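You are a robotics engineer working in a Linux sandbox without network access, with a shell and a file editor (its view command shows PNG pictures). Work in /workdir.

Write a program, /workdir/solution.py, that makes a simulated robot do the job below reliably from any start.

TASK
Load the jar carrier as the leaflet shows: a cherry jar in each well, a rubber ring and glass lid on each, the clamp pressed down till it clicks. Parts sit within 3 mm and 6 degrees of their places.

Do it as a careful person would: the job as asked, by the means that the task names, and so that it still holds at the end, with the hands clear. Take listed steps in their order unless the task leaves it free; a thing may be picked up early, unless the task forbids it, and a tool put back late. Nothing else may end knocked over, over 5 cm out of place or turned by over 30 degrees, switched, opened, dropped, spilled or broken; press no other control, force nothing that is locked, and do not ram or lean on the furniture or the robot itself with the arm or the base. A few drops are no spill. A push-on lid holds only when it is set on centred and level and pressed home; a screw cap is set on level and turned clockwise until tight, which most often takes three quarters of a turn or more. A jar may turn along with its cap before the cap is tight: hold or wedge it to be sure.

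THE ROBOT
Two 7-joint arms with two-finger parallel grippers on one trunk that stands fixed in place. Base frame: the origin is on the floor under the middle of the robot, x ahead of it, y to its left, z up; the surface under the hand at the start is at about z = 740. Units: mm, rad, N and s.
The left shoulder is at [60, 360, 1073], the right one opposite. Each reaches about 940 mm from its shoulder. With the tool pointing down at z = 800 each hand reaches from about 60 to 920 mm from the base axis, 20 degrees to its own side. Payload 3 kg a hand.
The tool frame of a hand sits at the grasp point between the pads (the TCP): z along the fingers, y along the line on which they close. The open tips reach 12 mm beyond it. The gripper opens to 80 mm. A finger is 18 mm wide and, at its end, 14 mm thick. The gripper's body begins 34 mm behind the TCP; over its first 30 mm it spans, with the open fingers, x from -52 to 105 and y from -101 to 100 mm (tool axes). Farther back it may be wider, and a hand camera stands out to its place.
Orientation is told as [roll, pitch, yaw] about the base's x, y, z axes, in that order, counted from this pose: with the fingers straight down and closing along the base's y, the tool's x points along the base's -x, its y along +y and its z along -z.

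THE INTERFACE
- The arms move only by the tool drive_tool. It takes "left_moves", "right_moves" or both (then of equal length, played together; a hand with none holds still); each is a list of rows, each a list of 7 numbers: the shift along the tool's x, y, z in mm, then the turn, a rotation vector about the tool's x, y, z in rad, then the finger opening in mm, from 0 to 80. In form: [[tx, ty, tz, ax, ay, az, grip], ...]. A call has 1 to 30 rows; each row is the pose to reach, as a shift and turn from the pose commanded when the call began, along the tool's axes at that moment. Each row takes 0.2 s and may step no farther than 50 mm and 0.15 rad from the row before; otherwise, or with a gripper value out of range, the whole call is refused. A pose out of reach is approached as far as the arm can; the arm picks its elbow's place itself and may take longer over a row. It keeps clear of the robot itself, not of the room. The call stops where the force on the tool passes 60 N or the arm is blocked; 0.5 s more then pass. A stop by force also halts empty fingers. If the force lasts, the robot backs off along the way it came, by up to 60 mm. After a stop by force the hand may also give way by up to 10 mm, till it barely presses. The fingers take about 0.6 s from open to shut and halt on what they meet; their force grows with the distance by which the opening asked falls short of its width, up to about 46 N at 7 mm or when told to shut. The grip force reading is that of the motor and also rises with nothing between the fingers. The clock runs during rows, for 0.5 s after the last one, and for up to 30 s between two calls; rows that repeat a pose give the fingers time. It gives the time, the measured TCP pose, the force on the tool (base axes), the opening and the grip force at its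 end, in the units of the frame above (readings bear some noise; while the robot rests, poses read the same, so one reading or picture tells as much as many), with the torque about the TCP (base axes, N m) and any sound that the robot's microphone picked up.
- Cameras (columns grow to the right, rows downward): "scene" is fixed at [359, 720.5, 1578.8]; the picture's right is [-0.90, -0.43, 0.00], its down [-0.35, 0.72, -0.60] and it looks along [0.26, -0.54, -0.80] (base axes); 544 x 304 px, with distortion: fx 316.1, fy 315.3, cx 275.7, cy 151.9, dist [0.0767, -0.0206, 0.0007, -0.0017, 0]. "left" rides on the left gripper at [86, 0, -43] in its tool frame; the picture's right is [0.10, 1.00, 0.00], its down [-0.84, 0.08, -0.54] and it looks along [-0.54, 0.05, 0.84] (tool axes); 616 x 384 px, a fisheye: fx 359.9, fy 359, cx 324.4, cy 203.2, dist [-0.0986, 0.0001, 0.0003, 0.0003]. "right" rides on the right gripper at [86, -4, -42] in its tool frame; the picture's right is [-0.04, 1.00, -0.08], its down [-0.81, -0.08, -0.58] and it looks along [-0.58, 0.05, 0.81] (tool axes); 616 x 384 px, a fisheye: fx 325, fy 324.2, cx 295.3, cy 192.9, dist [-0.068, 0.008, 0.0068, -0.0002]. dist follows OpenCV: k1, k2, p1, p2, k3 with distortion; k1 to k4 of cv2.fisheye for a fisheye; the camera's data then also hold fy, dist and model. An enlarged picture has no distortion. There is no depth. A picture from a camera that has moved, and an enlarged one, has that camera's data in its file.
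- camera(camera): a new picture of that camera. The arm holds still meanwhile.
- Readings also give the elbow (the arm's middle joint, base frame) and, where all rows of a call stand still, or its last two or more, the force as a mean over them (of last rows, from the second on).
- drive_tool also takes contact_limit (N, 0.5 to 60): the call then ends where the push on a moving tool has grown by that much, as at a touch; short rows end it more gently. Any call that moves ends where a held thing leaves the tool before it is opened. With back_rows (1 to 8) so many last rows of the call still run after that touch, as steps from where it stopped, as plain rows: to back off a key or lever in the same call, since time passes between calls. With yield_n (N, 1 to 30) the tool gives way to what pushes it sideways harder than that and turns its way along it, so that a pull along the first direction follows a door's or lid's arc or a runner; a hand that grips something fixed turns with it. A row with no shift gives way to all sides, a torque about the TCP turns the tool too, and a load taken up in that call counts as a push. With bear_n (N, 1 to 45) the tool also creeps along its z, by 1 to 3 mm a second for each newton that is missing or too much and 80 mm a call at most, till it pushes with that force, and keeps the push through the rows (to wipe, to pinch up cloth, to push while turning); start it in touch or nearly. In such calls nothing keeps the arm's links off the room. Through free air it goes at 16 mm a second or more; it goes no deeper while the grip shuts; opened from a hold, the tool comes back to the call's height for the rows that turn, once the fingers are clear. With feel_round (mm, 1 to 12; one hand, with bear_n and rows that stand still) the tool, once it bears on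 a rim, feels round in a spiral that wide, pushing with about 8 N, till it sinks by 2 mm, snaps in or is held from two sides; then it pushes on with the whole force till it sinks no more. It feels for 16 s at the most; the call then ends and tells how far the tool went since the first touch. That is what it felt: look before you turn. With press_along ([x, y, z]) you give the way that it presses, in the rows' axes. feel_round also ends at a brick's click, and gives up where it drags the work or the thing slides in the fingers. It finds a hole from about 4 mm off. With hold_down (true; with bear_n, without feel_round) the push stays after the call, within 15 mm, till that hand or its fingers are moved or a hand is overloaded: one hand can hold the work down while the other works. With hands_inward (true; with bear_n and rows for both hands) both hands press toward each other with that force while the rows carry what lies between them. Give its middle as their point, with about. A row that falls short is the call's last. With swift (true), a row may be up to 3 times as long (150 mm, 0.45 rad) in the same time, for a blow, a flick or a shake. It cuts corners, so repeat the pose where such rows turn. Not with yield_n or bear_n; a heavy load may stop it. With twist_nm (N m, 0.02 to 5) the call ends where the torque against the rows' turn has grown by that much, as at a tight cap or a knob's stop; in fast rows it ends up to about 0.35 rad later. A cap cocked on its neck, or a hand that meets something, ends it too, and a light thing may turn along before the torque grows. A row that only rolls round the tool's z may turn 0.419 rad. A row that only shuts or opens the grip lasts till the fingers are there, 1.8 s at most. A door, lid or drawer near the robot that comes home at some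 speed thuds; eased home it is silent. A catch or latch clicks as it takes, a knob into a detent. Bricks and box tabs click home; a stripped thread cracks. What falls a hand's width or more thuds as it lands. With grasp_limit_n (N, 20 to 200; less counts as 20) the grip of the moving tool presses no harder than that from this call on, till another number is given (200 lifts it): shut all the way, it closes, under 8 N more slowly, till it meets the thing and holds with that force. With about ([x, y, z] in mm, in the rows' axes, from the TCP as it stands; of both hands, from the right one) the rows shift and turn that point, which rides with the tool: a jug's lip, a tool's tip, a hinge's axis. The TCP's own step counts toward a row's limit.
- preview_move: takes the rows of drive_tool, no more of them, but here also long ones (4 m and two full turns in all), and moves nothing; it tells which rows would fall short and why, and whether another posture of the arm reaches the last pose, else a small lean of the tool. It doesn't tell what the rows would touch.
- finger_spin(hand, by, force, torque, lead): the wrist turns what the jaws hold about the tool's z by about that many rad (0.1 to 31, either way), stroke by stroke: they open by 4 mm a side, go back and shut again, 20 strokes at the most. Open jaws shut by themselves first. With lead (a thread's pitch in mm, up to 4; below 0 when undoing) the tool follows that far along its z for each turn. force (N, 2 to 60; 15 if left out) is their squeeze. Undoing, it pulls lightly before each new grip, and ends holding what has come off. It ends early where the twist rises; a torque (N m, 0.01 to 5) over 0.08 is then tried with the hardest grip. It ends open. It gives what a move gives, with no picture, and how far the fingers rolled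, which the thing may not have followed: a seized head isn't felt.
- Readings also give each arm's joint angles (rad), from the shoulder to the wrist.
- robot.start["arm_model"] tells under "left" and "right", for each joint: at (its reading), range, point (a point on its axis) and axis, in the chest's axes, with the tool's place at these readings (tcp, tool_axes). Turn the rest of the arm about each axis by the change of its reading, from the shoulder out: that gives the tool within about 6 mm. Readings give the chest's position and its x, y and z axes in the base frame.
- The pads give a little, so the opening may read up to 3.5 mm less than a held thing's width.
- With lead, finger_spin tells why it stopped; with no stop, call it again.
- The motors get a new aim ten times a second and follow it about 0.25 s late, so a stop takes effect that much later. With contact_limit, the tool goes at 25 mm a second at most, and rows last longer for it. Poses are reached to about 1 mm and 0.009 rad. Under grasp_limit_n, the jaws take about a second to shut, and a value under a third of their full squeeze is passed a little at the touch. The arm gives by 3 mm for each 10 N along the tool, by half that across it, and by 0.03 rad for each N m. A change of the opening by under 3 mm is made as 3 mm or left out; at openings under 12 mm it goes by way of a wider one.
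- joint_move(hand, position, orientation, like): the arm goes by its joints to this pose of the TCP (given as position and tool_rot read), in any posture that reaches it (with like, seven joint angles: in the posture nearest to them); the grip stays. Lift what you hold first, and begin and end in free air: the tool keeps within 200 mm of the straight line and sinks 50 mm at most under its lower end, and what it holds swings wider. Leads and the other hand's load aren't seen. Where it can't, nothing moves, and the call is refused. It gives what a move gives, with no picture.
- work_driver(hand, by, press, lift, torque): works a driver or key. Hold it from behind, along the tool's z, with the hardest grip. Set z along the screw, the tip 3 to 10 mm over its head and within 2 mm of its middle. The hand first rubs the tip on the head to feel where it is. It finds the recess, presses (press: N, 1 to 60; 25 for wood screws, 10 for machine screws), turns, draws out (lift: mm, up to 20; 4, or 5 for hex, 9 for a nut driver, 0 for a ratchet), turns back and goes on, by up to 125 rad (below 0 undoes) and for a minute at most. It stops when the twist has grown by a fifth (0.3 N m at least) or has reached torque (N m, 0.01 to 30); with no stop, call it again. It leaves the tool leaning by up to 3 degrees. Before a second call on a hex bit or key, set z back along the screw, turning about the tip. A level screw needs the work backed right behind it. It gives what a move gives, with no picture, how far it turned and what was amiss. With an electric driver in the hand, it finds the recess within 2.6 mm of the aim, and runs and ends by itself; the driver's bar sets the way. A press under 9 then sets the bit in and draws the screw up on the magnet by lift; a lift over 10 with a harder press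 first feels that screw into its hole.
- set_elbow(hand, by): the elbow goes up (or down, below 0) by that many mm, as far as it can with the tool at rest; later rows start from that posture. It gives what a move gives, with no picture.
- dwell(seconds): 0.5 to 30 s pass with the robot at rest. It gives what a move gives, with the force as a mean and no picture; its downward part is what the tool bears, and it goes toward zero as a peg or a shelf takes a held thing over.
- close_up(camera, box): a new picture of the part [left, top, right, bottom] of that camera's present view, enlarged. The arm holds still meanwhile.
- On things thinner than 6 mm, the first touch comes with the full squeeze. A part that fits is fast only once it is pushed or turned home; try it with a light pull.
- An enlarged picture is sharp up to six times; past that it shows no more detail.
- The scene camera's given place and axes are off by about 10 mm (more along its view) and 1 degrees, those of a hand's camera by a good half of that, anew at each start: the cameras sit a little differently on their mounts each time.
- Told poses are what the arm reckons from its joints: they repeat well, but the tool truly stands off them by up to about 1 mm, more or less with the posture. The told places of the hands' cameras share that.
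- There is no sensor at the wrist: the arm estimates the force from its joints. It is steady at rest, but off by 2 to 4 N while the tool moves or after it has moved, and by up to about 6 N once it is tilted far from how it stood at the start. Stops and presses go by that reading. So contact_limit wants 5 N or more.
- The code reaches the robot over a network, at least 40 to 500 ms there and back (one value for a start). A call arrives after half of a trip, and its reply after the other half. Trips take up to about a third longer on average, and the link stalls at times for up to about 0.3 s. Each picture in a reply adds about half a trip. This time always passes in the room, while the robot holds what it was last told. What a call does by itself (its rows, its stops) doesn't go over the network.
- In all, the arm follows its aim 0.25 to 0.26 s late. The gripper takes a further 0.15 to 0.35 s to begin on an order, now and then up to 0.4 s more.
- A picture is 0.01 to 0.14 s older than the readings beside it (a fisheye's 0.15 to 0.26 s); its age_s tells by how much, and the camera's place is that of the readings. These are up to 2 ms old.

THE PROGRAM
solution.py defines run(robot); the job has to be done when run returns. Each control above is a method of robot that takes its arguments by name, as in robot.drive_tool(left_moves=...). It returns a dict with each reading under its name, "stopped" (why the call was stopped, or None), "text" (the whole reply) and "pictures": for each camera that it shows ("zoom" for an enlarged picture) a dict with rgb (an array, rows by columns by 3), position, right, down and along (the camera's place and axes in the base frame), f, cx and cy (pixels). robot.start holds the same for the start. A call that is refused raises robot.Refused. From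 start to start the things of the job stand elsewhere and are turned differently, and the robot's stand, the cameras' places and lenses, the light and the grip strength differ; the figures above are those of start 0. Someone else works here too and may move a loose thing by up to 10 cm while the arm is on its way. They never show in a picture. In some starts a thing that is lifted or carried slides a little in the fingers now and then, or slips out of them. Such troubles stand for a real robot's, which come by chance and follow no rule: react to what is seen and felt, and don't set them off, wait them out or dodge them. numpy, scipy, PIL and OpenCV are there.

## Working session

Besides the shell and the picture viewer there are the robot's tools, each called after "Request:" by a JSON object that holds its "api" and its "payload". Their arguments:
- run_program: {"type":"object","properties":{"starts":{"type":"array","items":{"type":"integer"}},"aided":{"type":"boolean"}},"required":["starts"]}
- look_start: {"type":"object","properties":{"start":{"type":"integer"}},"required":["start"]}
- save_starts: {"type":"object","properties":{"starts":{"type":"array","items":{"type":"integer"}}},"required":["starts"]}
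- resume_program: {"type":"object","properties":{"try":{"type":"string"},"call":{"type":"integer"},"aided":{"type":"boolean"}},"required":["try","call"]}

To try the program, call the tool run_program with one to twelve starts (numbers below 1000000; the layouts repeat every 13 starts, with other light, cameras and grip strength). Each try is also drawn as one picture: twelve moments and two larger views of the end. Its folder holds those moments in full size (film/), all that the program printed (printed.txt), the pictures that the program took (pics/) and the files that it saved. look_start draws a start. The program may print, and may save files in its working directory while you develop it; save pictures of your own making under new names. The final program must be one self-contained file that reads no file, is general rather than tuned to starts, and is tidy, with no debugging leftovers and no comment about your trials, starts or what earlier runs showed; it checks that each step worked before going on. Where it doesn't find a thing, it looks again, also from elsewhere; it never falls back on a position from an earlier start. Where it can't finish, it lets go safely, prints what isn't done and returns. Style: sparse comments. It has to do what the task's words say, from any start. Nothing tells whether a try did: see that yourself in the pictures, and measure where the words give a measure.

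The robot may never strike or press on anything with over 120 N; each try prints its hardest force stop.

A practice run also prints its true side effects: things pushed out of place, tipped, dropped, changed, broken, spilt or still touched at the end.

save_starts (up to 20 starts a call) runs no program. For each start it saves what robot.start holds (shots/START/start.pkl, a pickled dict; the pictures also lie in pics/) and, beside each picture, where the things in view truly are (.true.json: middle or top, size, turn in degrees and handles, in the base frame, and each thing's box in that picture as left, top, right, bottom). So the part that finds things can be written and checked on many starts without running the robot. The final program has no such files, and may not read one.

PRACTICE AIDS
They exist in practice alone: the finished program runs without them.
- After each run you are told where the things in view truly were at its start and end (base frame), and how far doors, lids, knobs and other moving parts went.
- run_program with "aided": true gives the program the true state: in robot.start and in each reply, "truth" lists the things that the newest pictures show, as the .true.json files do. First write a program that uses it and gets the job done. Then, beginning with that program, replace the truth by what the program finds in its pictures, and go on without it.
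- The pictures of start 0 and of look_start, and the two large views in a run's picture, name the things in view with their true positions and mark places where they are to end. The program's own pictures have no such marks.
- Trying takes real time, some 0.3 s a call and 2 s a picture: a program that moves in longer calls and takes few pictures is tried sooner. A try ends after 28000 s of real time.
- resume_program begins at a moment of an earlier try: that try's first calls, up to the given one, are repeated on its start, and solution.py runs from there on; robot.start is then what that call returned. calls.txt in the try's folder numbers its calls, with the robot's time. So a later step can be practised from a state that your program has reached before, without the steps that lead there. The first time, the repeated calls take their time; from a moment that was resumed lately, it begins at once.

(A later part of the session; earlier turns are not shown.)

View /workdir/runs/002_start1/pics/000_scene.png

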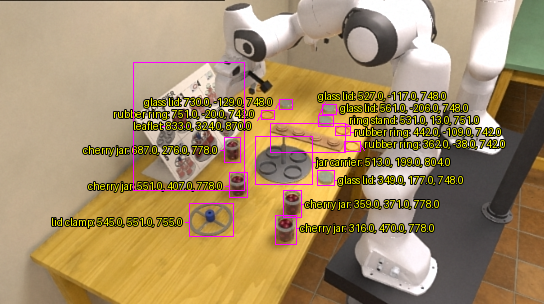

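View /workdir/runs/002_start1/pics/000_left.png

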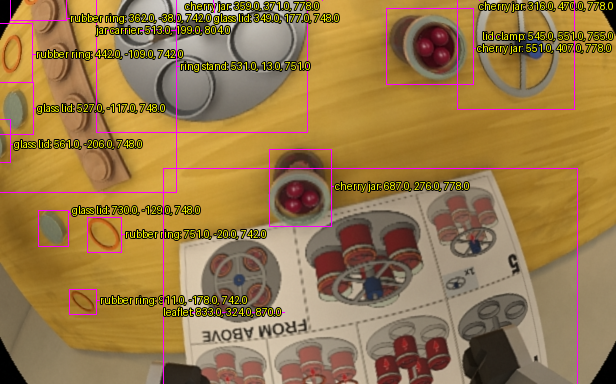

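```bash
cd /workdir; mkdir -p dev; cat > dev/layouts.py <<'E'
import json,glob,pickle,numpy as np
from PIL import Image
for s in range(20):
    T={}
    for c in ['scene','left','right']:
        for t in json.load(open(f'shots/{s}/pics/000_{c}.true.json'))['things']:
            T[(t['name'],tuple(t.get('centre',t.get('top'))))]=t
    d=pickle.load(open(f'shots/{s}/start.pkl','rb'))
    print('--',s,d['left_position'],d['right_position'],d['pictures']['scene']['position'],[ (k,p['rgb'].shape,p['f'],p['model']) for k,p in d['pictures'].items()])
    for k in sorted(T):
        t=T[k]; print('   ',t['name'],t.get('centre'),t['size'],t['yaw'],t['tilt'],t['foot_top_z'],{a:b for a,b in t.items() if a not in('name','centre','size','yaw','tilt','foot_top_z','box')})
E
python dev/layouts.py; python -c "
import matplotlib" ; python -c "import cv2,scipy,numpy;print(cv2.__version__,scipy.__version__,numpy.__version__)"; python -c "import torch"; python -c "import sklearn"; which gcc g++
```

```text
-- 0 [572.0, 201.9, 1037.4] [565.2, -251.2, 1070.8] [ 359.   720.5 1578.8] [('scene', (304, 544, 3), 316.1, 'radial'), ('right', (384, 616, 3), 325.0, 'fisheye'), ('left', (384, 616, 3), 359.9, 'fisheye')]
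    cherry jar [516.0, 208.0, 775.0] [55.0, 55.0, 70.0] -97.0 0 [740.0, 810.0] {}
    cherry jar [557.0, 378.0, 775.0] [55.0, 55.0, 70.0] 20.0 0 [740.0, 810.0] {}
    cherry jar [630.0, 551.0, 775.0] [55.0, 55.0, 70.0] -97.0 0 [740.0, 810.0] {}
    cherry jar [663.0, 451.0, 775.0] [55.0, 55.0, 70.0] -78.0 0 [740.0, 810.0] {}
    glass lid [603.0, -104.0, 746.0] [55.0, 55.0, 14.0] 91.0 0 [740.0, 753.0] {}
    glass lid [758.0, -131.0, 746.0] [55.0, 55.0, 14.0] -152.0 0 [740.0, 753.0] {}
    glass lid [789.0, -250.0, 746.0] [55.0, 55.0, 14.0] 124.0 0 [740.0, 753.0] {}
    glass lid [841.0, 70.0, 746.0] [55.0, 55.0, 14.0] 96.0 0 [740.0, 753.0] {}
    jar carrier [717.0, 199.0, 800.0] [197.0, 197.0, 121.0] -82.0 0 [740.0, 860.0] {}
    lid clamp [902.0, 448.0, 753.0] [132.0, 132.0, 28.0] 75.0 0 [740.0, 767.0] {}
    ring stand [665.0, 4.0, 751.0] [67.0, 302.0, 23.0] -91.0 0 [740.0, 763.0] {}
    rubber ring [497.0, -17.0, 746.0] [55.0, 55.0, 3.0] -39.0 11 [740.0, 752.0] {}
    rubber ring [531.0, -204.0, 741.0] [55.0, 55.0, 3.0] 127.0 0 [740.0, 743.0] {}
    rubber ring [692.0, -260.0, 741.0] [55.0, 55.0, 3.0] 86.0 0 [740.0, 743.0] {}
    rubber ring [867.0, 145.0, 741.0] [55.0, 55.0, 3.0] 7.0 0 [740.0, 743.0] {}
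-- 1 [605.3, 294.5, 1040.0] [630.7, -217.3, 1015.8] [-132.4 1124.9 1731.4] [('scene', (304, 544, 3), 414.6, 'radial'), ('right', (384, 616, 3), 335.1, 'fisheye'), ('left', (384, 616, 3), 343.8, 'fisheye')]
    cherry jar [316.0, 470.0, 778.0] [58.0, 58.0, 74.0] 139.0 0 [741.0, 815.0] {}
    cherry jar [359.0, 371.0, 778.0] [58.0, 58.0, 74.0] 95.0 0 [741.0, 815.0] {}
    cherry jar [551.0, 407.0, 778.0] [58.0, 58.0, 74.0] -86.0 0 [741.0, 815.0] {}
    cherry jar [687.0, 276.0, 778.0] [58.0, 58.0, 74.0] -162.0 0 [741.0, 815.0] {}
    glass lid [349.0, 177.0, 748.0] [58.0, 58.0, 15.0] -72.0 0 [741.0, 755.0] {}
    glass lid [527.0, -117.0, 748.0] [58.0, 58.0, 15.0] 68.0 0 [741.0, 755.0] {}
    glass lid [561.0, -206.0, 748.0] [58.0, 58.0, 15.0] 16.0 0 [741.0, 755.0] {}
    glass lid [730.0, -129.0, 748.0] [58.0, 58.0, 15.0] -97.0 0 [741.0, 755.0] {}
    jar carrier [513.0, 199.0, 804.0] [207.0, 207.0, 127.0] -69.0 0 [741.0, 868.0] {}
    leaflet [833.0, 324.0, 870.0] [409.0, 188.0, 258.0] -81.0 0 [741.0, 999.0] {}
    lid clamp [545.0, 551.0, 755.0] [139.0, 139.0, 29.0] -88.0 0 [741.0, 770.0] {}
    ring stand [531.0, 13.0, 751.0] [66.0, 291.0, 21.0] -80.0 0 [741.0, 762.0] {}
    rubber ring [362.0, -38.0, 742.0] [58.0, 58.0, 3.0] -117.0 0 [741.0, 744.0] {}
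    rubber ring [442.0, -109.0, 742.0] [58.0, 58.0, 3.0] 60.0 0 [741.0, 744.0] {}
    rubber ring [751.0, -20.0, 742.0] [58.0, 58.0, 3.0] -157.0 0 [741.0, 744.0] {}
    rubber ring [911.0, -178.0, 742.0] [58.0, 58.0, 3.0] -48.0 0 [741.0, 744.0] {}
-- 2 [503.8, 355.8, 1048.0] [534.8, -98.7, 1044.7] [-132.6  733.7 1433.6] [('scene', (304, 544, 3), 360.1, 'radial'), ('right', (384, 616, 3), 326.5, 'fisheye'), ('left', (384, 616, 3), 337.9, 'fisheye')]
    cherry jar [339.0, 418.0, 768.0] [55.0, 55.0, 71.0] -157.0 0 [733.0, 804.0] {}
    cherry jar [364.0, 320.0, 768.0] [55.0, 55.0, 71.0] 96.0 0 [733.0, 804.0] {}
    cherry jar [368.0, 628.0, 768.0] [55.0, 55.0, 71.0] -18.0 0 [733.0, 804.0] {}
    cherry jar [421.0, 474.0, 768.0] [55.0, 55.0, 71.0] -52.0 0 [733.0, 804.0] {}
    glass lid [405.0, 193.0, 740.0] [55.0, 55.0, 14.0] -90.0 0 [733.0, 747.0] {}
    glass lid [501.0, -15.0, 740.0] [55.0, 55.0, 14.0] 19.0 0 [733.0, 747.0] {}
    glass lid [507.0, -104.0, 740.0] [55.0, 55.0, 14.0] -170.0 0 [733.0, 747.0] {}
    glass lid [660.0, 19.0, 740.0] [55.0, 55.0, 14.0] 64.0 0 [733.0, 747.0] {}
    jar carrier [575.0, 301.0, 794.0] [198.0, 198.0, 121.0] -87.0 0 [733.0, 854.0] {}
    leaflet [862.0, 306.0, 856.0] [389.0, 178.0, 246.0] -85.0 0 [733.0, 979.0] {}
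    lid clamp [558.0, 540.0, 747.0] [132.0, 132.0, 28.0] -78.0 0 [733.0, 761.0] {}
    ring stand [527.0, 103.0, 744.0] [76.0, 283.0, 22.0] -71.0 0 [733.0, 755.0] {}
    rubber ring [543.0, -166.0, 735.0] [55.0, 55.0, 3.0] 180.0 0 [733.0, 736.0] {}
    rubber ring [636.0, -184.0, 735.0] [55.0, 55.0, 3.0] -131.0 0 [733.0, 736.0] {}
    rubber ring [735.0, -123.0, 735.0] [55.0, 55.0, 3.0] -13.0 0 [733.0, 736.0] {}
    rubber ring [860.0, -30.0, 735.0] [55.0, 55.0, 3.0] -24.0 0 [733.0, 736.0] {}
-- 3 [448.5, 255.0, 1074.2] [682.7, -121.6, 1067.3] [ 134.4  968.5 1446.1] [('scene', (304, 544, 3), 335.6, 'radial'), ('right', (384, 616, 3), 358.1, 'fisheye'), ('left', (384, 616, 3), 347.6, 'fisheye')]
    cherry jar [429.0, 680.0, 767.0] [57.0, 57.0, 73.0] 25.0 0 [730.0, 803.0] {}
    cherry jar [433.0, 382.0, 767.0] [57.0, 57.0, 73.0] -132.0 0 [730.0, 803.0] {}
    cherry jar [470.0, 518.0, 767.0] [57.0, 57.0, 73.0] -109.0 0 [730.0, 803.0] {}
    cherry jar [524.0, 704.0, 767.0] [57.0, 57.0, 73.0] -164.0 0 [730.0, 803.0] {}
    glass lid [386.0, 13.0, 737.0] [57.0, 57.0, 14.0] 13.0 0 [730.0, 745.0] {}
    glass lid [458.0, -17.0, 737.0] [57.0, 57.0, 14.0] -6.0 0 [730.0, 745.0] {}
    glass lid [542.0, 1.0, 737.0] [57.0, 57.0, 14.0] -145.0 0 [730.0, 745.0] {}
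    glass lid [623.0, -59.0, 737.0] [57.0, 57.0, 14.0] 135.0 0 [730.0, 745.0] {}
    jar carrier [622.0, 295.0, 793.0] [203.0, 203.0, 125.0] 1.0 0 [730.0, 855.0] {}
    lid clamp [697.0, 574.0, 745.0] [136.0, 136.0, 28.0] 106.0 0 [730.0, 759.0] {}
    ring stand [554.0, 115.0, 741.0] [71.0, 285.0, 21.0] 97.0 180 [730.0, 751.0] {}
    rubber ring [402.0, 205.0, 732.0] [57.0, 57.0, 3.0] 146.0 0 [730.0, 733.0] {}
    rubber ring [416.0, 301.0, 732.0] [57.0, 57.0, 3.0] -146.0 0 [730.0, 733.0] {}
    rubber ring [505.0, -187.0, 732.0] [57.0, 57.0, 3.0] 78.0 0 [730.0, 733.0] {}
    rubber ring [767.0, -5.0, 732.0] [57.0, 57.0, 3.0] -26.0 0 [730.0, 733.0] {}
-- 4 [540.9, 391.8, 1075.0] [682.0, -114.7, 1009.2] [-266.5  987.  1687.9] [('scene', (304, 544, 3), 406.4, 'radial'), ('right', (384, 616, 3), 355.4, 'fisheye'), ('left', (384, 616, 3), 350.6, 'fisheye')]
    cherry jar [322.0, 365.0, 778.0] [56.0, 56.0, 72.0] 159.0 0 [742.0, 814.0] {}
    cherry jar [322.0, 577.0, 778.0] [56.0, 56.0, 72.0] -4.0 0 [742.0, 814.0] {}
    cherry jar [388.0, 441.0, 778.0] [56.0, 56.0, 72.0] 7.0 0 [742.0, 814.0] {}
    cherry jar [657.0, 438.0, 778.0] [56.0, 56.0, 72.0] -21.0 0 [742.0, 814.0] {}
    glass lid [389.0, 111.0, 749.0] [56.0, 56.0, 14.0] 60.0 0 [742.0, 756.0] {}
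    glass lid [454.0, -42.0, 749.0] [56.0, 56.0, 14.0] 157.0 0 [742.0, 756.0] {}
    glass lid [544.0, -166.0, 749.0] [56.0, 56.0, 14.0] -144.0 0 [742.0, 756.0] {}
    glass lid [715.0, 82.0, 749.0] [56.0, 56.0, 14.0] -162.0 0 [742.0, 756.0] {}
    jar carrier [516.0, 239.0, 803.0] [201.0, 201.0, 123.0] -83.0 0 [742.0, 865.0] {}
    leaflet [870.0, 302.0, 865.0] [389.0, 178.0, 245.0] -76.0 0 [742.0, 987.0] {}
    lid clamp [481.0, 581.0, 756.0] [134.0, 134.0, 28.0] 172.0 0 [742.0, 770.0] {}
    ring stand [519.0, 53.0, 752.0] [68.0, 293.0, 21.0] 101.0 180 [742.0, 763.0] {}
    rubber ring [330.0, 220.0, 743.0] [56.0, 56.0, 3.0] 68.0 0 [742.0, 745.0] {}
    rubber ring [548.0, -60.0, 743.0] [56.0, 56.0, 3.0] -13.0 0 [742.0, 745.0] {}
    rubber ring [669.0, -104.0, 743.0] [56.0, 56.0, 3.0] 138.0 0 [742.0, 745.0] {}
    rubber ring [860.0, -23.0, 743.0] [56.0, 56.0, 3.0] 64.0 0 [742.0, 745.0] {}
-- 5 [437.0, 355.8, 1036.3] [407.5, -46.8, 1070.4] [-227.8 1021.3 1755. ] [('scene', (304, 544, 3), 427.1, 'radial'), ('right', (384, 616, 3), 355.7, 'fisheye'), ('left', (384, 616, 3), 367.6, 'fisheye')]
    cherry jar [295.0, 561.0, 783.0] [60.0, 60.0, 76.0] 158.0 0 [745.0, 821.0] {}
    cherry jar [363.0, 661.0, 783.0] [60.0, 60.0, 76.0] -67.0 0 [745.0, 821.0] {}
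    cherry jar [408.0, 399.0, 783.0] [60.0, 60.0, 76.0] -3.0 0 [745.0, 821.0] {}
    cherry jar [424.0, 510.0, 783.0] [60.0, 60.0, 76.0] -33.0 0 [745.0, 821.0] {}
    glass lid [391.0, 252.0, 752.0] [60.0, 60.0, 15.0] 117.0 0 [745.0, 760.0] {}
    glass lid [462.0, -78.0, 752.0] [60.0, 60.0, 15.0] -90.0 0 [745.0, 760.0] {}
    glass lid [554.0, -102.0, 752.0] [60.0, 60.0, 15.0] -45.0 0 [745.0, 760.0] {}
    glass lid [688.0, 23.0, 752.0] [60.0, 60.0, 15.0] 98.0 0 [745.0, 760.0] {}
    jar carrier [582.0, 362.0, 810.0] [213.0, 213.0, 130.0] -99.0 0 [745.0, 875.0] {}
    lid clamp [534.0, 697.0, 760.0] [142.0, 142.0, 30.0] 89.0 0 [745.0, 775.0] {}
    ring stand [534.0, 166.0, 757.0] [75.0, 306.0, 24.0] -72.0 0 [745.0, 769.0] {}
    rubber ring [347.0, 42.0, 746.0] [60.0, 60.0, 3.0] 42.0 0 [745.0, 748.0] {}
    rubber ring [480.0, -204.0, 746.0] [60.0, 60.0, 3.0] -49.0 0 [745.0, 748.0] {}
    rubber ring [577.0, 24.0, 746.0] [60.0, 60.0, 3.0] 66.0 0 [745.0, 748.0] {}
    rubber ring [764.0, 124.0, 746.0] [60.0, 60.0, 3.0] 102.0 0 [745.0, 748.0] {}
-- 6 [435.7, 347.2, 1011.1] [567.1, -129.9, 989.0] [   1.9  679.3 1601.8] [('scene', (304, 544, 3), 359.9, 'radial'), ('right', (384, 616, 3), 333.8, 'fisheye'), ('left', (384, 616, 3), 361.0, 'fisheye')]
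    cherry jar [287.0, 571.0, 779.0] [57.0, 57.0, 73.0] 30.0 0 [742.0, 816.0] {}
    cherry jar [323.0, 351.0, 779.0] [57.0, 57.0, 73.0] 82.0 0 [742.0, 816.0] {}
    cherry jar [375.0, 579.0, 779.0] [57.0, 57.0, 73.0] 101.0 0 [742.0, 816.0] {}
    cherry jar [439.0, 473.0, 779.0] [57.0, 57.0, 73.0] -155.0 0 [742.0, 816.0] {}
    glass lid [340.0, 242.0, 750.0] [57.0, 57.0, 14.0] -23.0 0 [742.0, 757.0] {}
    glass lid [450.0, -144.0, 750.0] [57.0, 57.0, 14.0] 105.0 0 [742.0, 757.0] {}
    glass lid [506.0, 0.0, 750.0] [57.0, 57.0, 14.0] -139.0 0 [742.0, 757.0] {}
    glass lid [615.0, 0.0, 750.0] [57.0, 57.0, 14.0] -58.0 0 [742.0, 757.0] {}
    jar carrier [499.0, 311.0, 805.0] [205.0, 205.0, 126.0] -94.0 0 [742.0, 868.0] {}
    leaflet [839.0, 363.0, 867.0] [395.0, 181.0, 249.0] -78.0 0 [742.0, 992.0] {}
    lid clamp [603.0, 575.0, 757.0] [137.0, 137.0, 29.0] -68.0 0 [742.0, 771.0] {}
    ring stand [506.0, 112.0, 753.0] [65.0, 271.0, 21.0] -74.0 180 [742.0, 764.0] {}
    rubber ring [390.0, -10.0, 744.0] [57.0, 57.0, 3.0] -179.0 0 [742.0, 745.0] {}
    rubber ring [650.0, 433.0, 744.0] [57.0, 57.0, 3.0] -148.0 0 [742.0, 745.0] {}
    rubber ring [694.0, 160.0, 744.0] [57.0, 57.0, 3.0] -149.0 0 [742.0, 745.0] {}
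    rubber ring [761.0, 91.0, 744.0] [57.0, 57.0, 3.0] 88.0 0 [742.0, 745.0] {}
-- 7 [525.9, 182.9, 984.0] [588.2, -272.1, 994.1] [ 403.6  772.  1517.5] [('scene', (304, 544, 3), 342.7, 'radial'), ('right', (384, 616, 3), 353.3, 'fisheye'), ('left', (384, 616, 3), 340.6, 'fisheye')]
    cherry jar [511.0, 238.0, 769.0] [60.0, 60.0, 77.0] -55.0 0 [730.0, 807.0] {}
    cherry jar [522.0, 376.0, 769.0] [60.0, 60.0, 77.0] 118.0 0 [730.0, 807.0] {}
    cherry jar [556.0, 508.0, 769.0] [60.0, 60.0, 77.0] 40.0 0 [730.0, 807.0] {}
    cherry jar [636.0, 355.0, 769.0] [60.0, 60.0, 77.0] -84.0 0 [730.0, 807.0] {}
    glass lid [482.0, -119.0, 738.0] [60.0, 60.0, 15.0] -64.0 0 [730.0, 745.0] {}
    glass lid [568.0, -239.0, 738.0] [60.0, 60.0, 15.0] 99.0 0 [730.0, 745.0] {}
    glass lid [656.0, -116.0, 738.0] [60.0, 60.0, 15.0] -106.0 0 [730.0, 745.0] {}
    glass lid [665.0, -277.0, 738.0] [60.0, 60.0, 15.0] -23.0 0 [730.0, 745.0] {}
    jar carrier [686.0, 148.0, 796.0] [215.0, 215.0, 132.0] -99.0 0 [730.0, 862.0] {}
    lid clamp [889.0, 432.0, 745.0] [144.0, 144.0, 30.0] 2.0 0 [730.0, 760.0] {}
    ring stand [630.0, -11.0, 742.0] [74.0, 305.0, 23.0] -94.0 0 [730.0, 753.0] {}
    rubber ring [717.0, -206.0, 732.0] [60.0, 60.0, 3.0] -141.0 0 [730.0, 734.0] {}
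    rubber ring [760.0, -110.0, 732.0] [60.0, 60.0, 3.0] -80.0 0 [730.0, 734.0] {}
    rubber ring [826.0, -26.0, 732.0] [60.0, 60.0, 3.0] 172.0 0 [730.0, 734.0] {}
    rubber ring [842.0, -198.0, 732.0] [60.0, 60.0, 3.0] -126.0 0 [730.0, 734.0] {}
-- 8 [572.3, 395.1, 1093.7] [547.2, -106.3, 1066.5] [ -36.2  836.3 1626. ] [('scene', (304, 544, 3), 337.8, 'radial'), ('right', (384, 616, 3), 329.7, 'fisheye'), ('left', (384, 616, 3), 348.6, 'fisheye')]
    cherry jar [354.0, 325.0, 768.0] [53.0, 53.0, 67.0] -151.0 0 [734.0, 801.0] {}
    cherry jar [401.0, 504.0, 768.0] [53.0, 53.0, 67.0] 77.0 0 [734.0, 801.0] {}
    cherry jar [442.0, 595.0, 768.0] [53.0, 53.0, 67.0] -101.0 0 [734.0, 801.0] {}
    cherry jar [451.0, 765.0, 768.0] [53.0, 53.0, 67.0] 62.0 0 [734.0, 801.0] {}
    glass lid [448.0, 27.0, 741.0] [53.0, 53.0, 13.0] -92.0 0 [734.0, 747.0] {}
    glass lid [468.0, -80.0, 741.0] [53.0, 53.0, 13.0] 169.0 0 [734.0, 747.0] {}
    glass lid [657.0, 75.0, 741.0] [53.0, 53.0, 13.0] 134.0 0 [734.0, 747.0] {}
    glass lid [676.0, -1.0, 741.0] [53.0, 53.0, 13.0] 6.0 0 [734.0, 747.0] {}
    jar carrier [532.0, 331.0, 792.0] [188.0, 188.0, 115.0] -78.0 0 [734.0, 849.0] {}
    leaflet [888.0, 329.0, 858.0] [393.0, 180.0, 248.0] -79.0 0 [734.0, 982.0] {}
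    lid clamp [638.0, 549.0, 747.0] [126.0, 126.0, 26.0] -41.0 0 [734.0, 761.0] {}
    ring stand [517.0, 171.0, 746.0] [74.0, 294.0, 23.0] -82.0 0 [734.0, 757.0] {}
    rubber ring [573.0, 76.0, 736.0] [53.0, 53.0, 3.0] -147.0 0 [734.0, 737.0] {}
    rubber ring [625.0, -68.0, 736.0] [53.0, 53.0, 3.0] -27.0 0 [734.0, 737.0] {}
    rubber ring [720.0, 294.0, 736.0] [53.0, 53.0, 3.0] 101.0 0 [734.0, 737.0] {}
    rubber ring [861.0, 37.0, 736.0] [53.0, 53.0, 3.0] 24.0 0 [734.0, 737.0] {}
-- 9 [590.4, 206.0, 1076.8] [583.4, -297.2, 1017.1] [  96.7  648.5 1568.5] [('scene', (304, 544, 3), 361.6, 'radial'), ('right', (384, 616, 3), 332.5, 'fisheye'), ('left', (384, 616, 3), 351.6, 'fisheye')]
    cherry jar [460.0, 527.0, 777.0] [57.0, 57.0, 72.0] -77.0 0 [741.0, 813.0] {}
    cherry jar [502.0, 355.0, 777.0] [57.0, 57.0, 72.0] -80.0 0 [741.0, 813.0] {}
    cherry jar [573.0, 440.0, 777.0] [57.0, 57.0, 72.0] -20.0 0 [741.0, 813.0] {}
    cherry jar [634.0, 601.0, 777.0] [57.0, 57.0, 72.0] -106.0 0 [741.0, 813.0] {}
    glass lid [544.0, -167.0, 748.0] [57.0, 57.0, 14.0] -168.0 0 [741.0, 755.0] {}
    glass lid [575.0, -96.0, 748.0] [57.0, 57.0, 14.0] -59.0 0 [741.0, 755.0] {}
    glass lid [683.0, -274.0, 748.0] [57.0, 57.0, 14.0] -86.0 0 [741.0, 755.0] {}
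    glass lid [687.0, -99.0, 748.0] [57.0, 57.0, 14.0] -96.0 0 [741.0, 755.0] {}
    jar carrier [741.0, 218.0, 803.0] [202.0, 202.0, 124.0] -88.0 0 [741.0, 865.0] {}
    lid clamp [755.0, 476.0, 755.0] [135.0, 135.0, 28.0] -77.0 0 [741.0, 769.0] {}
    ring stand [655.0, 3.0, 752.0] [68.0, 310.0, 22.0] -88.0 0 [741.0, 763.0] {}
    rubber ring [504.0, 248.0, 743.0] [57.0, 57.0, 3.0] 36.0 0 [741.0, 744.0] {}
    rubber ring [517.0, 165.0, 743.0] [57.0, 57.0, 3.0] -152.0 0 [741.0, 744.0] {}
    rubber ring [849.0, -212.0, 743.0] [57.0, 57.0, 3.0] 18.0 0 [741.0, 744.0] {}
    rubber ring [859.0, 10.0, 743.0] [57.0, 57.0, 3.0] -174.0 0 [741.0, 744.0] {}
< truncated lines 166-169 >
..., 71.0] -23.0 0 [747.0, 818.0] {}
    cherry jar [809.0, 411.0, 783.0] [56.0, 56.0, 71.0] -154.0 0 [747.0, 818.0] {}
    glass lid [449.0, -251.0, 754.0] [56.0, 56.0, 14.0] -15.0 0 [747.0, 761.0] {}
    glass lid [555.0, 34.0, 754.0] [56.0, 56.0, 14.0] -126.0 0 [747.0, 761.0] {}
    glass lid [564.0, -196.0, 754.0] [56.0, 56.0, 14.0] 157.0 0 [747.0, 761.0] {}
    glass lid [848.0, -175.0, 754.0] [56.0, 56.0, 14.0] -3.0 0 [747.0, 761.0] {}
    jar carrier [750.0, 64.0, 808.0] [199.0, 199.0, 122.0] -19.0 0 [747.0, 869.0] {}
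    lid clamp [813.0, 264.0, 761.0] [133.0, 133.0, 28.0] -102.0 0 [747.0, 775.0] {}
    ring stand [605.0, -77.0, 758.0] [72.0, 301.0, 21.0] -100.0 0 [747.0, 769.0] {}
    rubber ring [499.0, -152.0, 749.0] [56.0, 56.0, 3.0] 55.0 0 [747.0, 750.0] {}
    rubber ring [600.0, -405.0, 749.0] [56.0, 56.0, 3.0] 44.0 0 [747.0, 750.0] {}
    rubber ring [734.0, -430.0, 749.0] [56.0, 56.0, 3.0] -63.0 0 [747.0, 750.0] {}
    rubber ring [831.0, -354.0, 749.0] [56.0, 56.0, 3.0] -108.0 0 [747.0, 750.0] {}
-- 11 [652.7, 158.4, 1033.7] [535.8, -335.5, 1035.6] [ 211.8  399.1 2149.9] [('scene', (304, 544, 3), 406.4, 'radial'), ('right', (384, 616, 3), 354.8, 'fisheye'), ('left', (384, 616, 3), 332.8, 'fisheye')]
    cherry jar [462.0, 360.0, 786.0] [57.0, 57.0, 73.0] -145.0 0 [749.0, 822.0] {}
    cherry jar [463.0, 246.0, 786.0] [57.0, 57.0, 73.0] -40.0 0 [749.0, 822.0] {}
    cherry jar [505.0, 481.0, 786.0] [57.0, 57.0, 73.0] 51.0 0 [749.0, 822.0] {}
    cherry jar [577.0, 324.0, 786.0] [57.0, 57.0, 73.0] 75.0 0 [749.0, 822.0] {}
    glass lid [433.0, -178.0, 757.0] [57.0, 57.0, 14.0] -80.0 0 [749.0, 764.0] {}
    glass lid [499.0, -341.0, 757.0] [57.0, 57.0, 14.0] 134.0 0 [749.0, 764.0] {}
    glass lid [502.0, 105.0, 757.0] [57.0, 57.0, 14.0] -51.0 0 [749.0, 764.0] {}
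    glass lid [549.0, -160.0, 757.0] [57.0, 57.0, 14.0] -39.0 0 [749.0, 764.0] {}
    jar carrier [668.0, 145.0, 812.0] [204.0, 204.0, 125.0] -77.0 0 [749.0, 875.0] {}
    leaflet [940.0, 163.0, 893.0] [454.0, 208.0, 287.0] -91.0 0 [749.0, 1036.0] {}
    lid clamp [674.0, 490.0, 764.0] [137.0, 137.0, 29.0] 23.0 0 [749.0, 778.0] {}
    ring stand [520.0, -22.0, 760.0] [74.0, 268.0, 22.0] -101.0 0 [749.0, 771.0] {}
    rubber ring [667.0, -143.0, 751.0] [57.0, 57.0, 3.0] -116.0 0 [749.0, 753.0] {}
    rubber ring [678.0, -269.0, 751.0] [57.0, 57.0, 3.0] 142.0 0 [749.0, 753.0] {}
    rubber ring [829.0, -219.0, 751.0] [57.0, 57.0, 3.0] 167.0 0 [749.0, 753.0] {}
    rubber ring [846.0, -130.0, 751.0] [57.0, 57.0, 3.0] 114.0 0 [749.0, 752.0] {}
-- 12 [481.3, 438.4, 1016.6] [483.8, -38.0, 1022.2] [ -98.8  722.8 1600.3] [('scene', (304, 544, 3), 414.6, 'radial'), ('right', (384, 616, 3), 336.3, 'fisheye'), ('left', (384, 616, 3), 340.6, 'fisheye')]
    cherry jar [328.0, 503.0, 772.0] [59.0, 59.0, 75.0] -69.0 0 [735.0, 810.0] {}
    cherry jar [366.0, 351.0, 772.0] [59.0, 59.0, 75.0] -63.0 0 [735.0, 810.0] {}
    cherry jar [393.0, 750.0, 772.0] [59.0, 59.0, 75.0] 81.0 0 [735.0, 810.0] {}
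    cherry jar [403.0, 555.0, 772.0] [59.0, 59.0, 75.0] -83.0 0 [735.0, 810.0] {}
    glass lid [491.0, 45.0, 742.0] [59.0, 59.0, 15.0] 95.0 0 [735.0, 749.0] {}
    glass lid [555.0, -82.0, 742.0] [59.0, 59.0, 15.0] 147.0 0 [735.0, 749.0] {}
    glass lid [601.0, 58.0, 742.0] [59.0, 59.0, 15.0] 18.0 0 [735.0, 749.0] {}
    glass lid [769.0, 164.0, 742.0] [59.0, 59.0, 15.0] 92.0 0 [735.0, 749.0] {}
    jar carrier [513.0, 396.0, 799.0] [211.0, 211.0, 129.0] -64.0 0 [735.0, 864.0] {}
    leaflet [839.0, 553.0, 865.0] [412.0, 189.0, 261.0] -67.0 0 [735.0, 995.0] {}
    lid clamp [545.0, 713.0, 749.0] [141.0, 141.0, 29.0] 76.0 0 [735.0, 764.0] {}
    ring stand [555.0, 203.0, 745.0] [76.0, 286.0, 21.0] -77.0 0 [735.0, 755.0] {}
    rubber ring [390.0, 252.0, 736.0] [59.0, 59.0, 3.0] 82.0 0 [735.0, 738.0] {}
    rubber ring [400.0, 116.0, 736.0] [59.0, 59.0, 3.0] 13.0 0 [735.0, 738.0] {}
    rubber ring [550.0, 553.0, 736.0] [59.0, 59.0, 3.0] 66.0 0 [735.0, 738.0] {}
    rubber ring [652.0, -43.0, 736.0] [59.0, 59.0, 3.0] 66.0 0 [735.0, 738.0] {}
-- 13 [503.4, 195.2, 1033.4] [518.1, -194.1, 1051.1] [ 589.5 -399.8 1665. ] [('scene', (304, 544, 3), 350.7, 'radial'), ('right', (384, 616, 3), 364.3, 'fisheye'), ('left', (384, 616, 3), 352.9, 'fisheye')]
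    cherry jar [516.0, 208.0, 775.0] [55.0, 55.0, 70.0] -97.0 0 [740.0, 810.0] {}
    cherry jar [557.0, 378.0, 775.0] [55.0, 55.0, 70.0] 20.0 0 [740.0, 810.0] {}
    cherry jar [631.0, 551.0, 775.0] [55.0, 55.0, 70.0] -97.0 0 [740.0, 810.0] {}
    cherry jar [663.0, 451.0, 775.0] [55.0, 55.0, 70.0] -78.0 0 [740.0, 810.0] {}
    glass lid [603.0, -105.0, 746.0] [55.0, 55.0, 14.0] 91.0 0 [740.0, 753.0] {}
    glass lid [758.0, -131.0, 746.0] [55.0, 55.0, 14.0] -152.0 0 [740.0, 753.0] {}
    glass lid [789.0, -251.0, 746.0] [55.0, 55.0, 14.0] 124.0 0 [740.0, 753.0] {}
    glass lid [841.0, 70.0, 746.0] [55.0, 55.0, 14.0] 96.0 0 [740.0, 753.0] {}
    jar carrier [718.0, 199.0, 800.0] [197.0, 197.0, 121.0] -82.0 0 [740.0, 860.0] {}
    lid clamp [902.0, 447.0, 753.0] [132.0, 132.0, 28.0] 75.0 0 [740.0, 767.0] {}
    ring stand [665.0, 4.0, 751.0] [67.0, 302.0, 23.0] -91.0 0 [740.0, 763.0] {}
    rubber ring [497.0, -17.0, 746.0] [55.0, 55.0, 3.0] -39.0 11 [740.0, 752.0] {}
    rubber ring [531.0, -204.0, 741.0] [55.0, 55.0, 3.0] 126.0 0 [740.0, 743.0] {}
    rubber ring [692.0, -260.0, 741.0] [55.0, 55.0, 3.0] 86.0 0 [740.0, 743.0] {}
    rubber ring [867.0, 144.0, 741.0] [55.0, 55.0, 3.0] 7.0 0 [740.0, 743.0] {}
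-- 14 [611.2, 249.8, 1050.8] [493.9, -210.9, 1011.4] [ 167.7  928.  1568.8] [('scene', (304, 544, 3), 333.6, 'radial'), ('right', (384, 616, 3), 361.7, 'fisheye'), ('left', (384, 616, 3), 336.6, 'fisheye')]
    cherry jar [316.0, 470.0, 778.0] [58.0, 58.0, 74.0] 139.0 0 [741.0, 815.0] {}
    cherry jar [359.0, 370.0, 778.0] [58.0, 58.0, 74.0] 95.0 0 [741.0, 815.0] {}
    cherry jar [552.0, 407.0, 778.0] [58.0, 58.0, 74.0] -86.0 0 [741.0, 815.0] {}
    cherry jar [687.0, 276.0, 778.0] [58.0, 58.0, 74.0] -162.0 0 [741.0, 815.0] {}
    glass lid [349.0, 177.0, 748.0] [58.0, 58.0, 15.0] -72.0 0 [741.0, 755.0] {}
    glass lid [527.0, -117.0, 748.0] [58.0, 58.0, 15.0] 68.0 0 [741.0, 755.0] {}
    glass lid [560.0, -207.0, 748.0] [58.0, 58.0, 15.0] 16.0 0 [741.0, 755.0] {}
    glass lid [730.0, -129.0, 748.0] [58.0, 58.0, 15.0] -97.0 0 [741.0, 755.0] {}
    jar carrier [513.0, 199.0, 804.0] [207.0, 207.0, 127.0] -69.0 0 [741.0, 868.0] {}
    leaflet [833.0, 323.0, 870.0] [409.0, 188.0, 258.0] -81.0 0 [741.0, 999.0] {}
    lid clamp [545.0, 551.0, 755.0] [139.0, 139.0, 29.0] -88.0 0 [741.0, 770.0] {}
    ring stand [531.0, 13.0, 751.0] [66.0, 291.0, 21.0] -80.0 0 [741.0, 762.0] {}
    rubber ring [362.0, -38.0, 742.0] [58.0, 58.0, 3.0] -117.0 0 [741.0, 744.0] {}
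    rubber ring [442.0, -109.0, 742.0] [58.0, 58.0, 3.0] 60.0 0 [741.0, 744.0] {}
    rubber ring [751.0, -20.0, 742.0] [58.0, 58.0, 3.0] -157.0 0 [741.0, 744.0] {}
    rubber ring [911.0, -179.0, 742.0] [58.0, 58.0, 3.0] -48.0 0 [741.0, 744.0] {}
-- 15 [521.1, 377.7, 1052.2] [533.8, -120.5, 1007.5] [ -48.1  869.8 1372.5] [('scene', (304, 544, 3), 359.1, 'radial'), ('right', (384, 616, 3), 349.4, 'fisheye'), ('left', (384, 616, 3), 343.7, 'fisheye')]
    cherry jar [339.0, 418.0, 768.0] [55.0, 55.0, 71.0] -157.0 0 [733.0, 804.0] {}
    cherry jar [364.0, 320.0, 768.0] [55.0, 55.0, 71.0] 96.0 0 [733.0, 804.0] {}
    cherry jar [368.0, 628.0, 768.0] [55.0, 55.0, 71.0] -18.0 0 [733.0, 804.0] {}
    cherry jar [421.0, 474.0, 768.0] [55.0, 55.0, 71.0] -52.0 0 [733.0, 804.0] {}
    glass lid [405.0, 193.0, 740.0] [55.0, 55.0, 14.0] -90.0 0 [733.0, 747.0] {}
    glass lid [501.0, -15.0, 740.0] [55.0, 55.0, 14.0] 19.0 0 [733.0, 747.0] {}
    glass lid [507.0, -104.0, 740.0] [55.0, 55.0, 14.0] -170.0 0 [733.0, 747.0] {}
    glass lid [660.0, 19.0, 740.0] [55.0, 55.0, 14.0] 64.0 0 [733.0, 747.0] {}
    jar carrier [575.0, 301.0, 794.0] [198.0, 198.0, 121.0] -87.0 0 [733.0, 854.0] {}
    leaflet [862.0, 306.0, 856.0] [389.0, 178.0, 246.0] -85.0 0 [733.0, 979.0] {}
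    lid clamp [558.0, 540.0, 747.0] [132.0, 132.0, 28.0] -78.0 0 [733.0, 761.0] {}
    ring stand [527.0, 103.0, 744.0] [76.0, 283.0, 22.0] -71.0 0 [733.0, 755.0] {}
    rubber ring [543.0, -166.0, 735.0] [55.0, 55.0, 3.0] 180.0 0 [733.0, 736.0] {}
    rubber ring [636.0, -184.0, 735.0] [55.0, 55.0, 3.0] -131.0 0 [733.0, 736.0] {}
    rubber ring [735.0, -123.0, 735.0] [55.0, 55.0, 3.0] -13.0 0 [733.0, 736.0] {}
    rubber ring [860.0, -30.0, 735.0] [55.0, 55.0, 3.0] -24.0 0 [733.0, 736.0] {}
-- 16 [542.6, 347.6, 1005.3] [524.5, -149.1, 1035.9] [-157.  1204.6 1548.5] [('scene', (304, 544, 3), 410.4, 'radial'), ('right', (384, 616, 3), 359.6, 'fisheye'), ('left', (384, 616, 3), 356.1, 'fisheye')]
    cherry jar [429.0, 681.0, 767.0] [57.0, 57.0, 73.0] 25.0 0 [730.0, 803.0] {}
    cherry jar [433.0, 382.0, 767.0] [57.0, 57.0, 73.0] -132.0 0 [730.0, 803.0] {}
    cherry jar [470.0, 518.0, 767.0] [57.0, 57.0, 73.0] -109.0 0 [730.0, 803.0] {}
    cherry jar [524.0, 704.0, 767.0] [57.0, 57.0, 73.0] -164.0 0 [730.0, 803.0] {}
    glass lid [386.0, 13.0, 737.0] [57.0, 57.0, 14.0] 13.0 0 [730.0, 745.0] {}
    glass lid [458.0, -17.0, 737.0] [57.0, 57.0, 14.0] -6.0 0 [730.0, 745.0] {}
    glass lid [542.0, 1.0, 737.0] [57.0, 57.0, 14.0] -145.0 0 [730.0, 745.0] {}
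    glass lid [623.0, -58.0, 737.0] [57.0, 57.0, 14.0] 135.0 0 [730.0, 745.0] {}
    jar carrier [622.0, 296.0, 793.0] [203.0, 203.0, 125.0] 1.0 0 [730.0, 855.0] {}
    leaflet [883.0, 310.0, 864.0] [423.0, 194.0, 267.0] -87.0 0 [730.0, 997.0] {}
    lid clamp [696.0, 575.0, 745.0] [136.0, 136.0, 28.0] 106.0 0 [730.0, 759.0] {}
    ring stand [554.0, 115.0, 741.0] [71.0, 285.0, 21.0] 97.0 180 [730.0, 751.0] {}
    rubber ring [402.0, 205.0, 732.0] [57.0, 57.0, 3.0] 146.0 0 [730.0, 733.0] {}
    rubber ring [415.0, 301.0, 732.0] [57.0, 57.0, 3.0] -146.0 0 [730.0, 733.0] {}
    rubber ring [505.0, -186.0, 732.0] [57.0, 57.0, 3.0] 78.0 0 [730.0, 733.0] {}
    rubber ring [767.0, -5.0, 732.0] [57.0, 57.0, 3.0] -26.0 0 [730.0, 733.0] {}
-- 17 [591.9, 306.0, 1009.3] [517.5, -182.4, 1020.2] [-195.2  967.1 1769.4] [('scene', (304, 544, 3), 410.4, 'radial'), ('right', (384, 616, 3), 340.3, 'fisheye'), ('left', (384, 616, 3), 346.6, 'fisheye')]
    cherry jar [321.0, 365.0, 778.0] [56.0, 56.0, 72.0] 159.0 0 [742.0, 814.0] {}
    cherry jar [322.0, 578.0, 778.0] [56.0, 56.0, 72.0] -3.0 0 [742.0, 814.0] {}
    cherry jar [388.0, 441.0, 778.0] [56.0, 56.0, 72.0] 7.0 0 [742.0, 814.0] {}
    cherry jar [657.0, 438.0, 778.0] [56.0, 56.0, 72.0] -21.0 0 [742.0, 814.0] {}
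    glass lid [389.0, 111.0, 749.0] [56.0, 56.0, 14.0] 60.0 0 [742.0, 756.0] {}
    glass lid [454.0, -41.0, 749.0] [56.0, 56.0, 14.0] 157.0 0 [742.0, 756.0] {}
    glass lid [544.0, -166.0, 749.0] [56.0, 56.0, 14.0] -144.0 0 [742.0, 756.0] {}
    glass lid [715.0, 82.0, 749.0] [56.0, 56.0, 14.0] -162.0 0 [742.0, 756.0] {}
    jar carrier [516.0, 239.0, 803.0] [201.0, 201.0, 123.0] -83.0 0 [742.0, 865.0] {}
    leaflet [870.0, 303.0, 865.0] [389.0, 178.0, 245.0] -76.0 0 [742.0, 987.0] {}
    lid clamp [481.0, 581.0, 756.0] [134.0, 134.0, 28.0] 172.0 0 [742.0, 770.0] {}
    ring stand [519.0, 53.0, 752.0] [68.0, 293.0, 21.0] 101.0 180 [742.0, 763.0] {}
    rubber ring [330.0, 220.0, 743.0] [56.0, 56.0, 3.0] 68.0 0 [742.0, 745.0] {}
    rubber ring [548.0, -60.0, 743.0] [56.0, 56.0, 3.0] -13.0 0 [742.0, 745.0] {}
    rubber ring [669.0, -104.0, 743.0] [56.0, 56.0, 3.0] 138.0 0 [742.0, 745.0] {}
    rubber ring [860.0, -22.0, 743.0] [56.0, 56.0, 3.0] 64.0 0 [742.0, 745.0] {}
-- 18 [587.6, 362.4, 986.5] [521.1, -87.3, 1029.9] [   6.7  903.4 1492.3] [('scene', (304, 544, 3), 347.2, 'radial'), ('right', (384, 616, 3), 335.1, 'fisheye'), ('left', (384, 616, 3), 363.5, 'fisheye')]
    cherry jar [295.0, 561.0, 783.0] [60.0, 60.0, 76.0] 158.0 0 [745.0, 821.0] {}
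    cherry jar [363.0, 661.0, 783.0] [60.0, 60.0, 76.0] -67.0 0 [745.0, 821.0] {}
    cherry jar [408.0, 399.0, 783.0] [60.0, 60.0, 76.0] -3.0 0 [745.0, 821.0] {}
    cherry jar [424.0, 510.0, 783.0] [60.0, 60.0, 76.0] -33.0 0 [745.0, 821.0] {}
    glass lid [391.0, 252.0, 752.0] [60.0, 60.0, 15.0] 117.0 0 [745.0, 760.0] {}
    glass lid [462.0, -78.0, 752.0] [60.0, 60.0, 15.0] -90.0 0 [745.0, 760.0] {}
    glass lid [554.0, -101.0, 752.0] [60.0, 60.0, 15.0] -45.0 0 [745.0, 760.0] {}
    glass lid [688.0, 23.0, 752.0] [60.0, 60.0, 15.0] 98.0 0 [745.0, 760.0] {}
    jar carrier [582.0, 362.0, 810.0] [213.0, 213.0, 130.0] -99.0 0 [745.0, 875.0] {}
    leaflet [849.0, 425.0, 880.0] [429.0, 197.0, 271.0] -81.0 0 [745.0, 1016.0] {}
    lid clamp [534.0, 697.0, 760.0] [142.0, 142.0, 30.0] 89.0 0 [745.0, 775.0] {}
    ring stand [534.0, 166.0, 757.0] [75.0, 306.0, 24.0] -72.0 0 [745.0, 769.0] {}
    rubber ring [347.0, 42.0, 746.0] [60.0, 60.0, 3.0] 42.0 0 [745.0, 748.0] {}
    rubber ring [480.0, -204.0, 746.0] [60.0, 60.0, 3.0] -49.0 0 [745.0, 748.0] {}
    rubber ring [577.0, 24.0, 746.0] [60.0, 60.0, 3.0] 66.0 0 [745.0, 748.0] {}
    rubber ring [764.0, 124.0, 746.0] [60.0, 60.0, 3.0] 102.0 0 [745.0, 748.0] {}
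-- 19 [490.1, 400.3, 1012.8] [481.7, -58.0, 1037.5] [  84.4  914.  1430.2] [('scene', (304, 544, 3), 328.2, 'radial'), ('right', (384, 616, 3), 345.5, 'fisheye'), ('left', (384, 616, 3), 347.1, 'fisheye')]
    cherry jar [287.0, 571.0, 779.0] [57.0, 57.0, 73.0] 30.0 0 [742.0, 816.0] {}
    cherry jar [323.0, 351.0, 779.0] [57.0, 57.0, 73.0] 82.0 0 [742.0, 816.0] {}
    cherry jar [375.0, 579.0, 779.0] [57.0, 57.0, 73.0] 101.0 0 [742.0, 816.0] {}
    cherry jar [439.0, 473.0, 779.0] [57.0, 57.0, 73.0] -155.0 0 [742.0, 816.0] {}
    glass lid [340.0, 242.0, 750.0] [57.0, 57.0, 14.0] -23.0 0 [742.0, 757.0] {}
    glass lid [450.0, -144.0, 750.0] [57.0, 57.0, 14.0] 105.0 0 [742.0, 757.0] {}
    glass lid [506.0, 0.0, 750.0] [57.0, 57.0, 14.0] -139.0 0 [742.0, 757.0] {}
    glass lid [615.0, 0.0, 750.0] [57.0, 57.0, 14.0] -58.0 0 [742.0, 757.0] {}
    jar carrier [499.0, 311.0, 805.0] [205.0, 205.0, 126.0] -94.0 0 [742.0, 868.0] {}
    leaflet [839.0, 363.0, 867.0] [395.0, 181.0, 249.0] -78.0 0 [742.0, 992.0] {}
    lid clamp [603.0, 575.0, 757.0] [137.0, 137.0, 29.0] -68.0 0 [742.0, 771.0] {}
    ring stand [506.0, 112.0, 753.0] [65.0, 271.0, 21.0] -74.0 180 [742.0, 764.0] {}
    rubber ring [390.0, -10.0, 744.0] [57.0, 57.0, 3.0] -179.0 0 [742.0, 745.0] {}
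    rubber ring [650.0, 433.0, 744.0] [57.0, 57.0, 3.0] -148.0 0 [742.0, 745.0] {}
    rubber ring [694.0, 160.0, 744.0] [57.0, 57.0, 3.0] -149.0 0 [742.0, 745.0] {}
    rubber ring [761.0, 91.0, 744.0] [57.0, 57.0, 3.0] 88.0 0 [742.0, 745.0] {}
4.12.0 1.16.1 2.3.5Traceback (most recent call last):
  File "<string>", line 2, in <module>
    import matplotlib
ModuleNotFoundError: No module named 'matplotlib'
Traceback (most recent call last):
  File "<string>", line 1, in <module>
    import torch
ModuleNotFoundError: No module named 'torch'
Traceback (most recent call last):
  File "<string>", line 1, in <module>
    import sklearn
ModuleNotFoundError: No module named 'sklearn'
which: no gcc in (/usr/local/sbin:/usr/local/bin:/usr/sbin:/usr/bin:/sbin:/bin)
which: no g++ in (/usr/local/sbin:/usr/local/bin:/usr/sbin:/usr/bin:/sbin:/bin)
```

```bash
cd /workdir; cat > dev/base.py <<'E'
import numpy as np, cv2, pickle
from scipy.spatial.transform import Rotation as Rot
R0=np.diag([-1.,1,-1])
def rpy(r=0,p=0,y=0): return Rot.from_euler('xyz',[r,p,y]).as_matrix()@R0
class Arm:
    def __init__(s,robot,side):
        s.r=robot;s.side=side;s.upd(robot.start);s.p=s.mp.copy();s.R=s.mR.copy();s.g=80 if s.w>78 else s.w
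    def upd(s,o):
        s.o=o;s.mp=np.array(o[s.side+'_position']);s.mR=rpy(*o[s.side+'_tool_rot']);s.w=o[s.side+'_grip_width'];s.f=np.array(o[s.side+'_wrist_force'])
    def go(s,p=None,R=None,g=None,step=45,hold=0,**kw):
        p=s.p if p is None else np.array(p,float);R=s.R if R is None else R;g=s.g if g is None else g
        while True:
            d=s.R.T@(p-s.p);a=Rot.from_matrix(s.R.T@R).as_rotvec()
            n=max(1,int(np.ceil(np.linalg.norm(d)/step)),int(np.ceil(np.linalg.norm(a)/.14)))
            m=min(n,30-hold)
            rows=[[*(d*(i+1)/n),*(a*(i+1)/n),g] for i in range(m)]
            rows+=[rows[-1]]*hold
            o=s.r.drive_tool(**{s.side+'_moves':[[float(v) for v in r] for r in rows]},**kw)
            s.upd(o);s.g=g
            if o['stopped']:
                print('STOP',o['stopped']);s.p=s.mp.copy();s.R=s.mR.copy();return o
            s.p=s.p+s.R@d*m/n;s.R=s.R@Rot.from_rotvec(a*m/n).as_matrix()
            if m==n: return o
    def pic(s,name=None):
        o=s.r.camera(camera=s.side)
        if name: pickle.dump(o,open(name+'.pkl','wb'))
        return o
    def say(s,t=''):
        o=s.o;print(t,'cmd',s.p.round(1),'pos',s.mp,'rot',o[s.side+'_tool_rot'],'F',s.f,'T',o[s.side+'_ft_torque'],'w',s.w,'gf',o[s.side+'_gripper_force'],'t',o['clock'],{k:v for k,v in o.items() if 'sound' in k})
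def proj(c,P):
    P=np.atleast_2d(P)-c['position'];x=P@c['right'];y=P@c['down'];z=P@c['along']
    if c.get('model')=='fisheye':
        r=np.hypot(x,y)+1e-9;t=np.arctan2(r,z);k=c['dist'];td=t*(1+k[0]*t**2+k[1]*t**4+k[2]*t**6+k[3]*t**8)
        return np.c_[c['cx']+c['f']*td*x/r,c['cy']+c['fy']*td*y/r]
    return np.c_[c['cx']+c['f']*x/z,c['cy']+c.get('fy',c['f'])*y/z]
E
cat dev/base.py > solution.py; cat >> solution.py <<'E'
def run(robot):
    L=Arm(robot,'left');Rr=Arm(robot,'right')
    print(type(robot.start['truth']), str(robot.start['truth'])[:600])
    def zoom(A,P,half):
        c=A.pic()['pictures'][A.side];u,v=proj(c,P)[0]
        o=robot.close_up(camera=A.side,box=[int(u-half*1.6),int(v-half),int(u+half*1.6),int(v+half)])
        return o
    o=L.go([600,290,1060],rpy(0,-.45,.15));L.say();print(o['text']);print(o.keys(),o['pictures'].keys())
    o=zoom(L,[833,324,870],130);print(o['text'],{k:(v if k!='rgb' else v.shape) for k,v in o['pictures']['zoom'].items()})
    for b in ([120,60,330,200],[300,60,510,200],[120,180,330,320],[300,180,510,320]): robot.close_up(camera='left',box=b)
    L.go([480,551,900],rpy());L.go([480,551,850],rpy());L.say()
    zoom(L,[545,551,755],130)
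    L.go([480,407,860],rpy());zoom(L,[551,407,790],90)
    L.go([430,199,900],rpy());zoom(L,[513,199,820],100)
    Rr.go([480,-117,800],rpy());zoom(Rr,[527,-117,748],70)
    Rr.go([400,-109,800],rpy());zoom(Rr,[442,-109,742],70)
E
```

```text
(no output)
```

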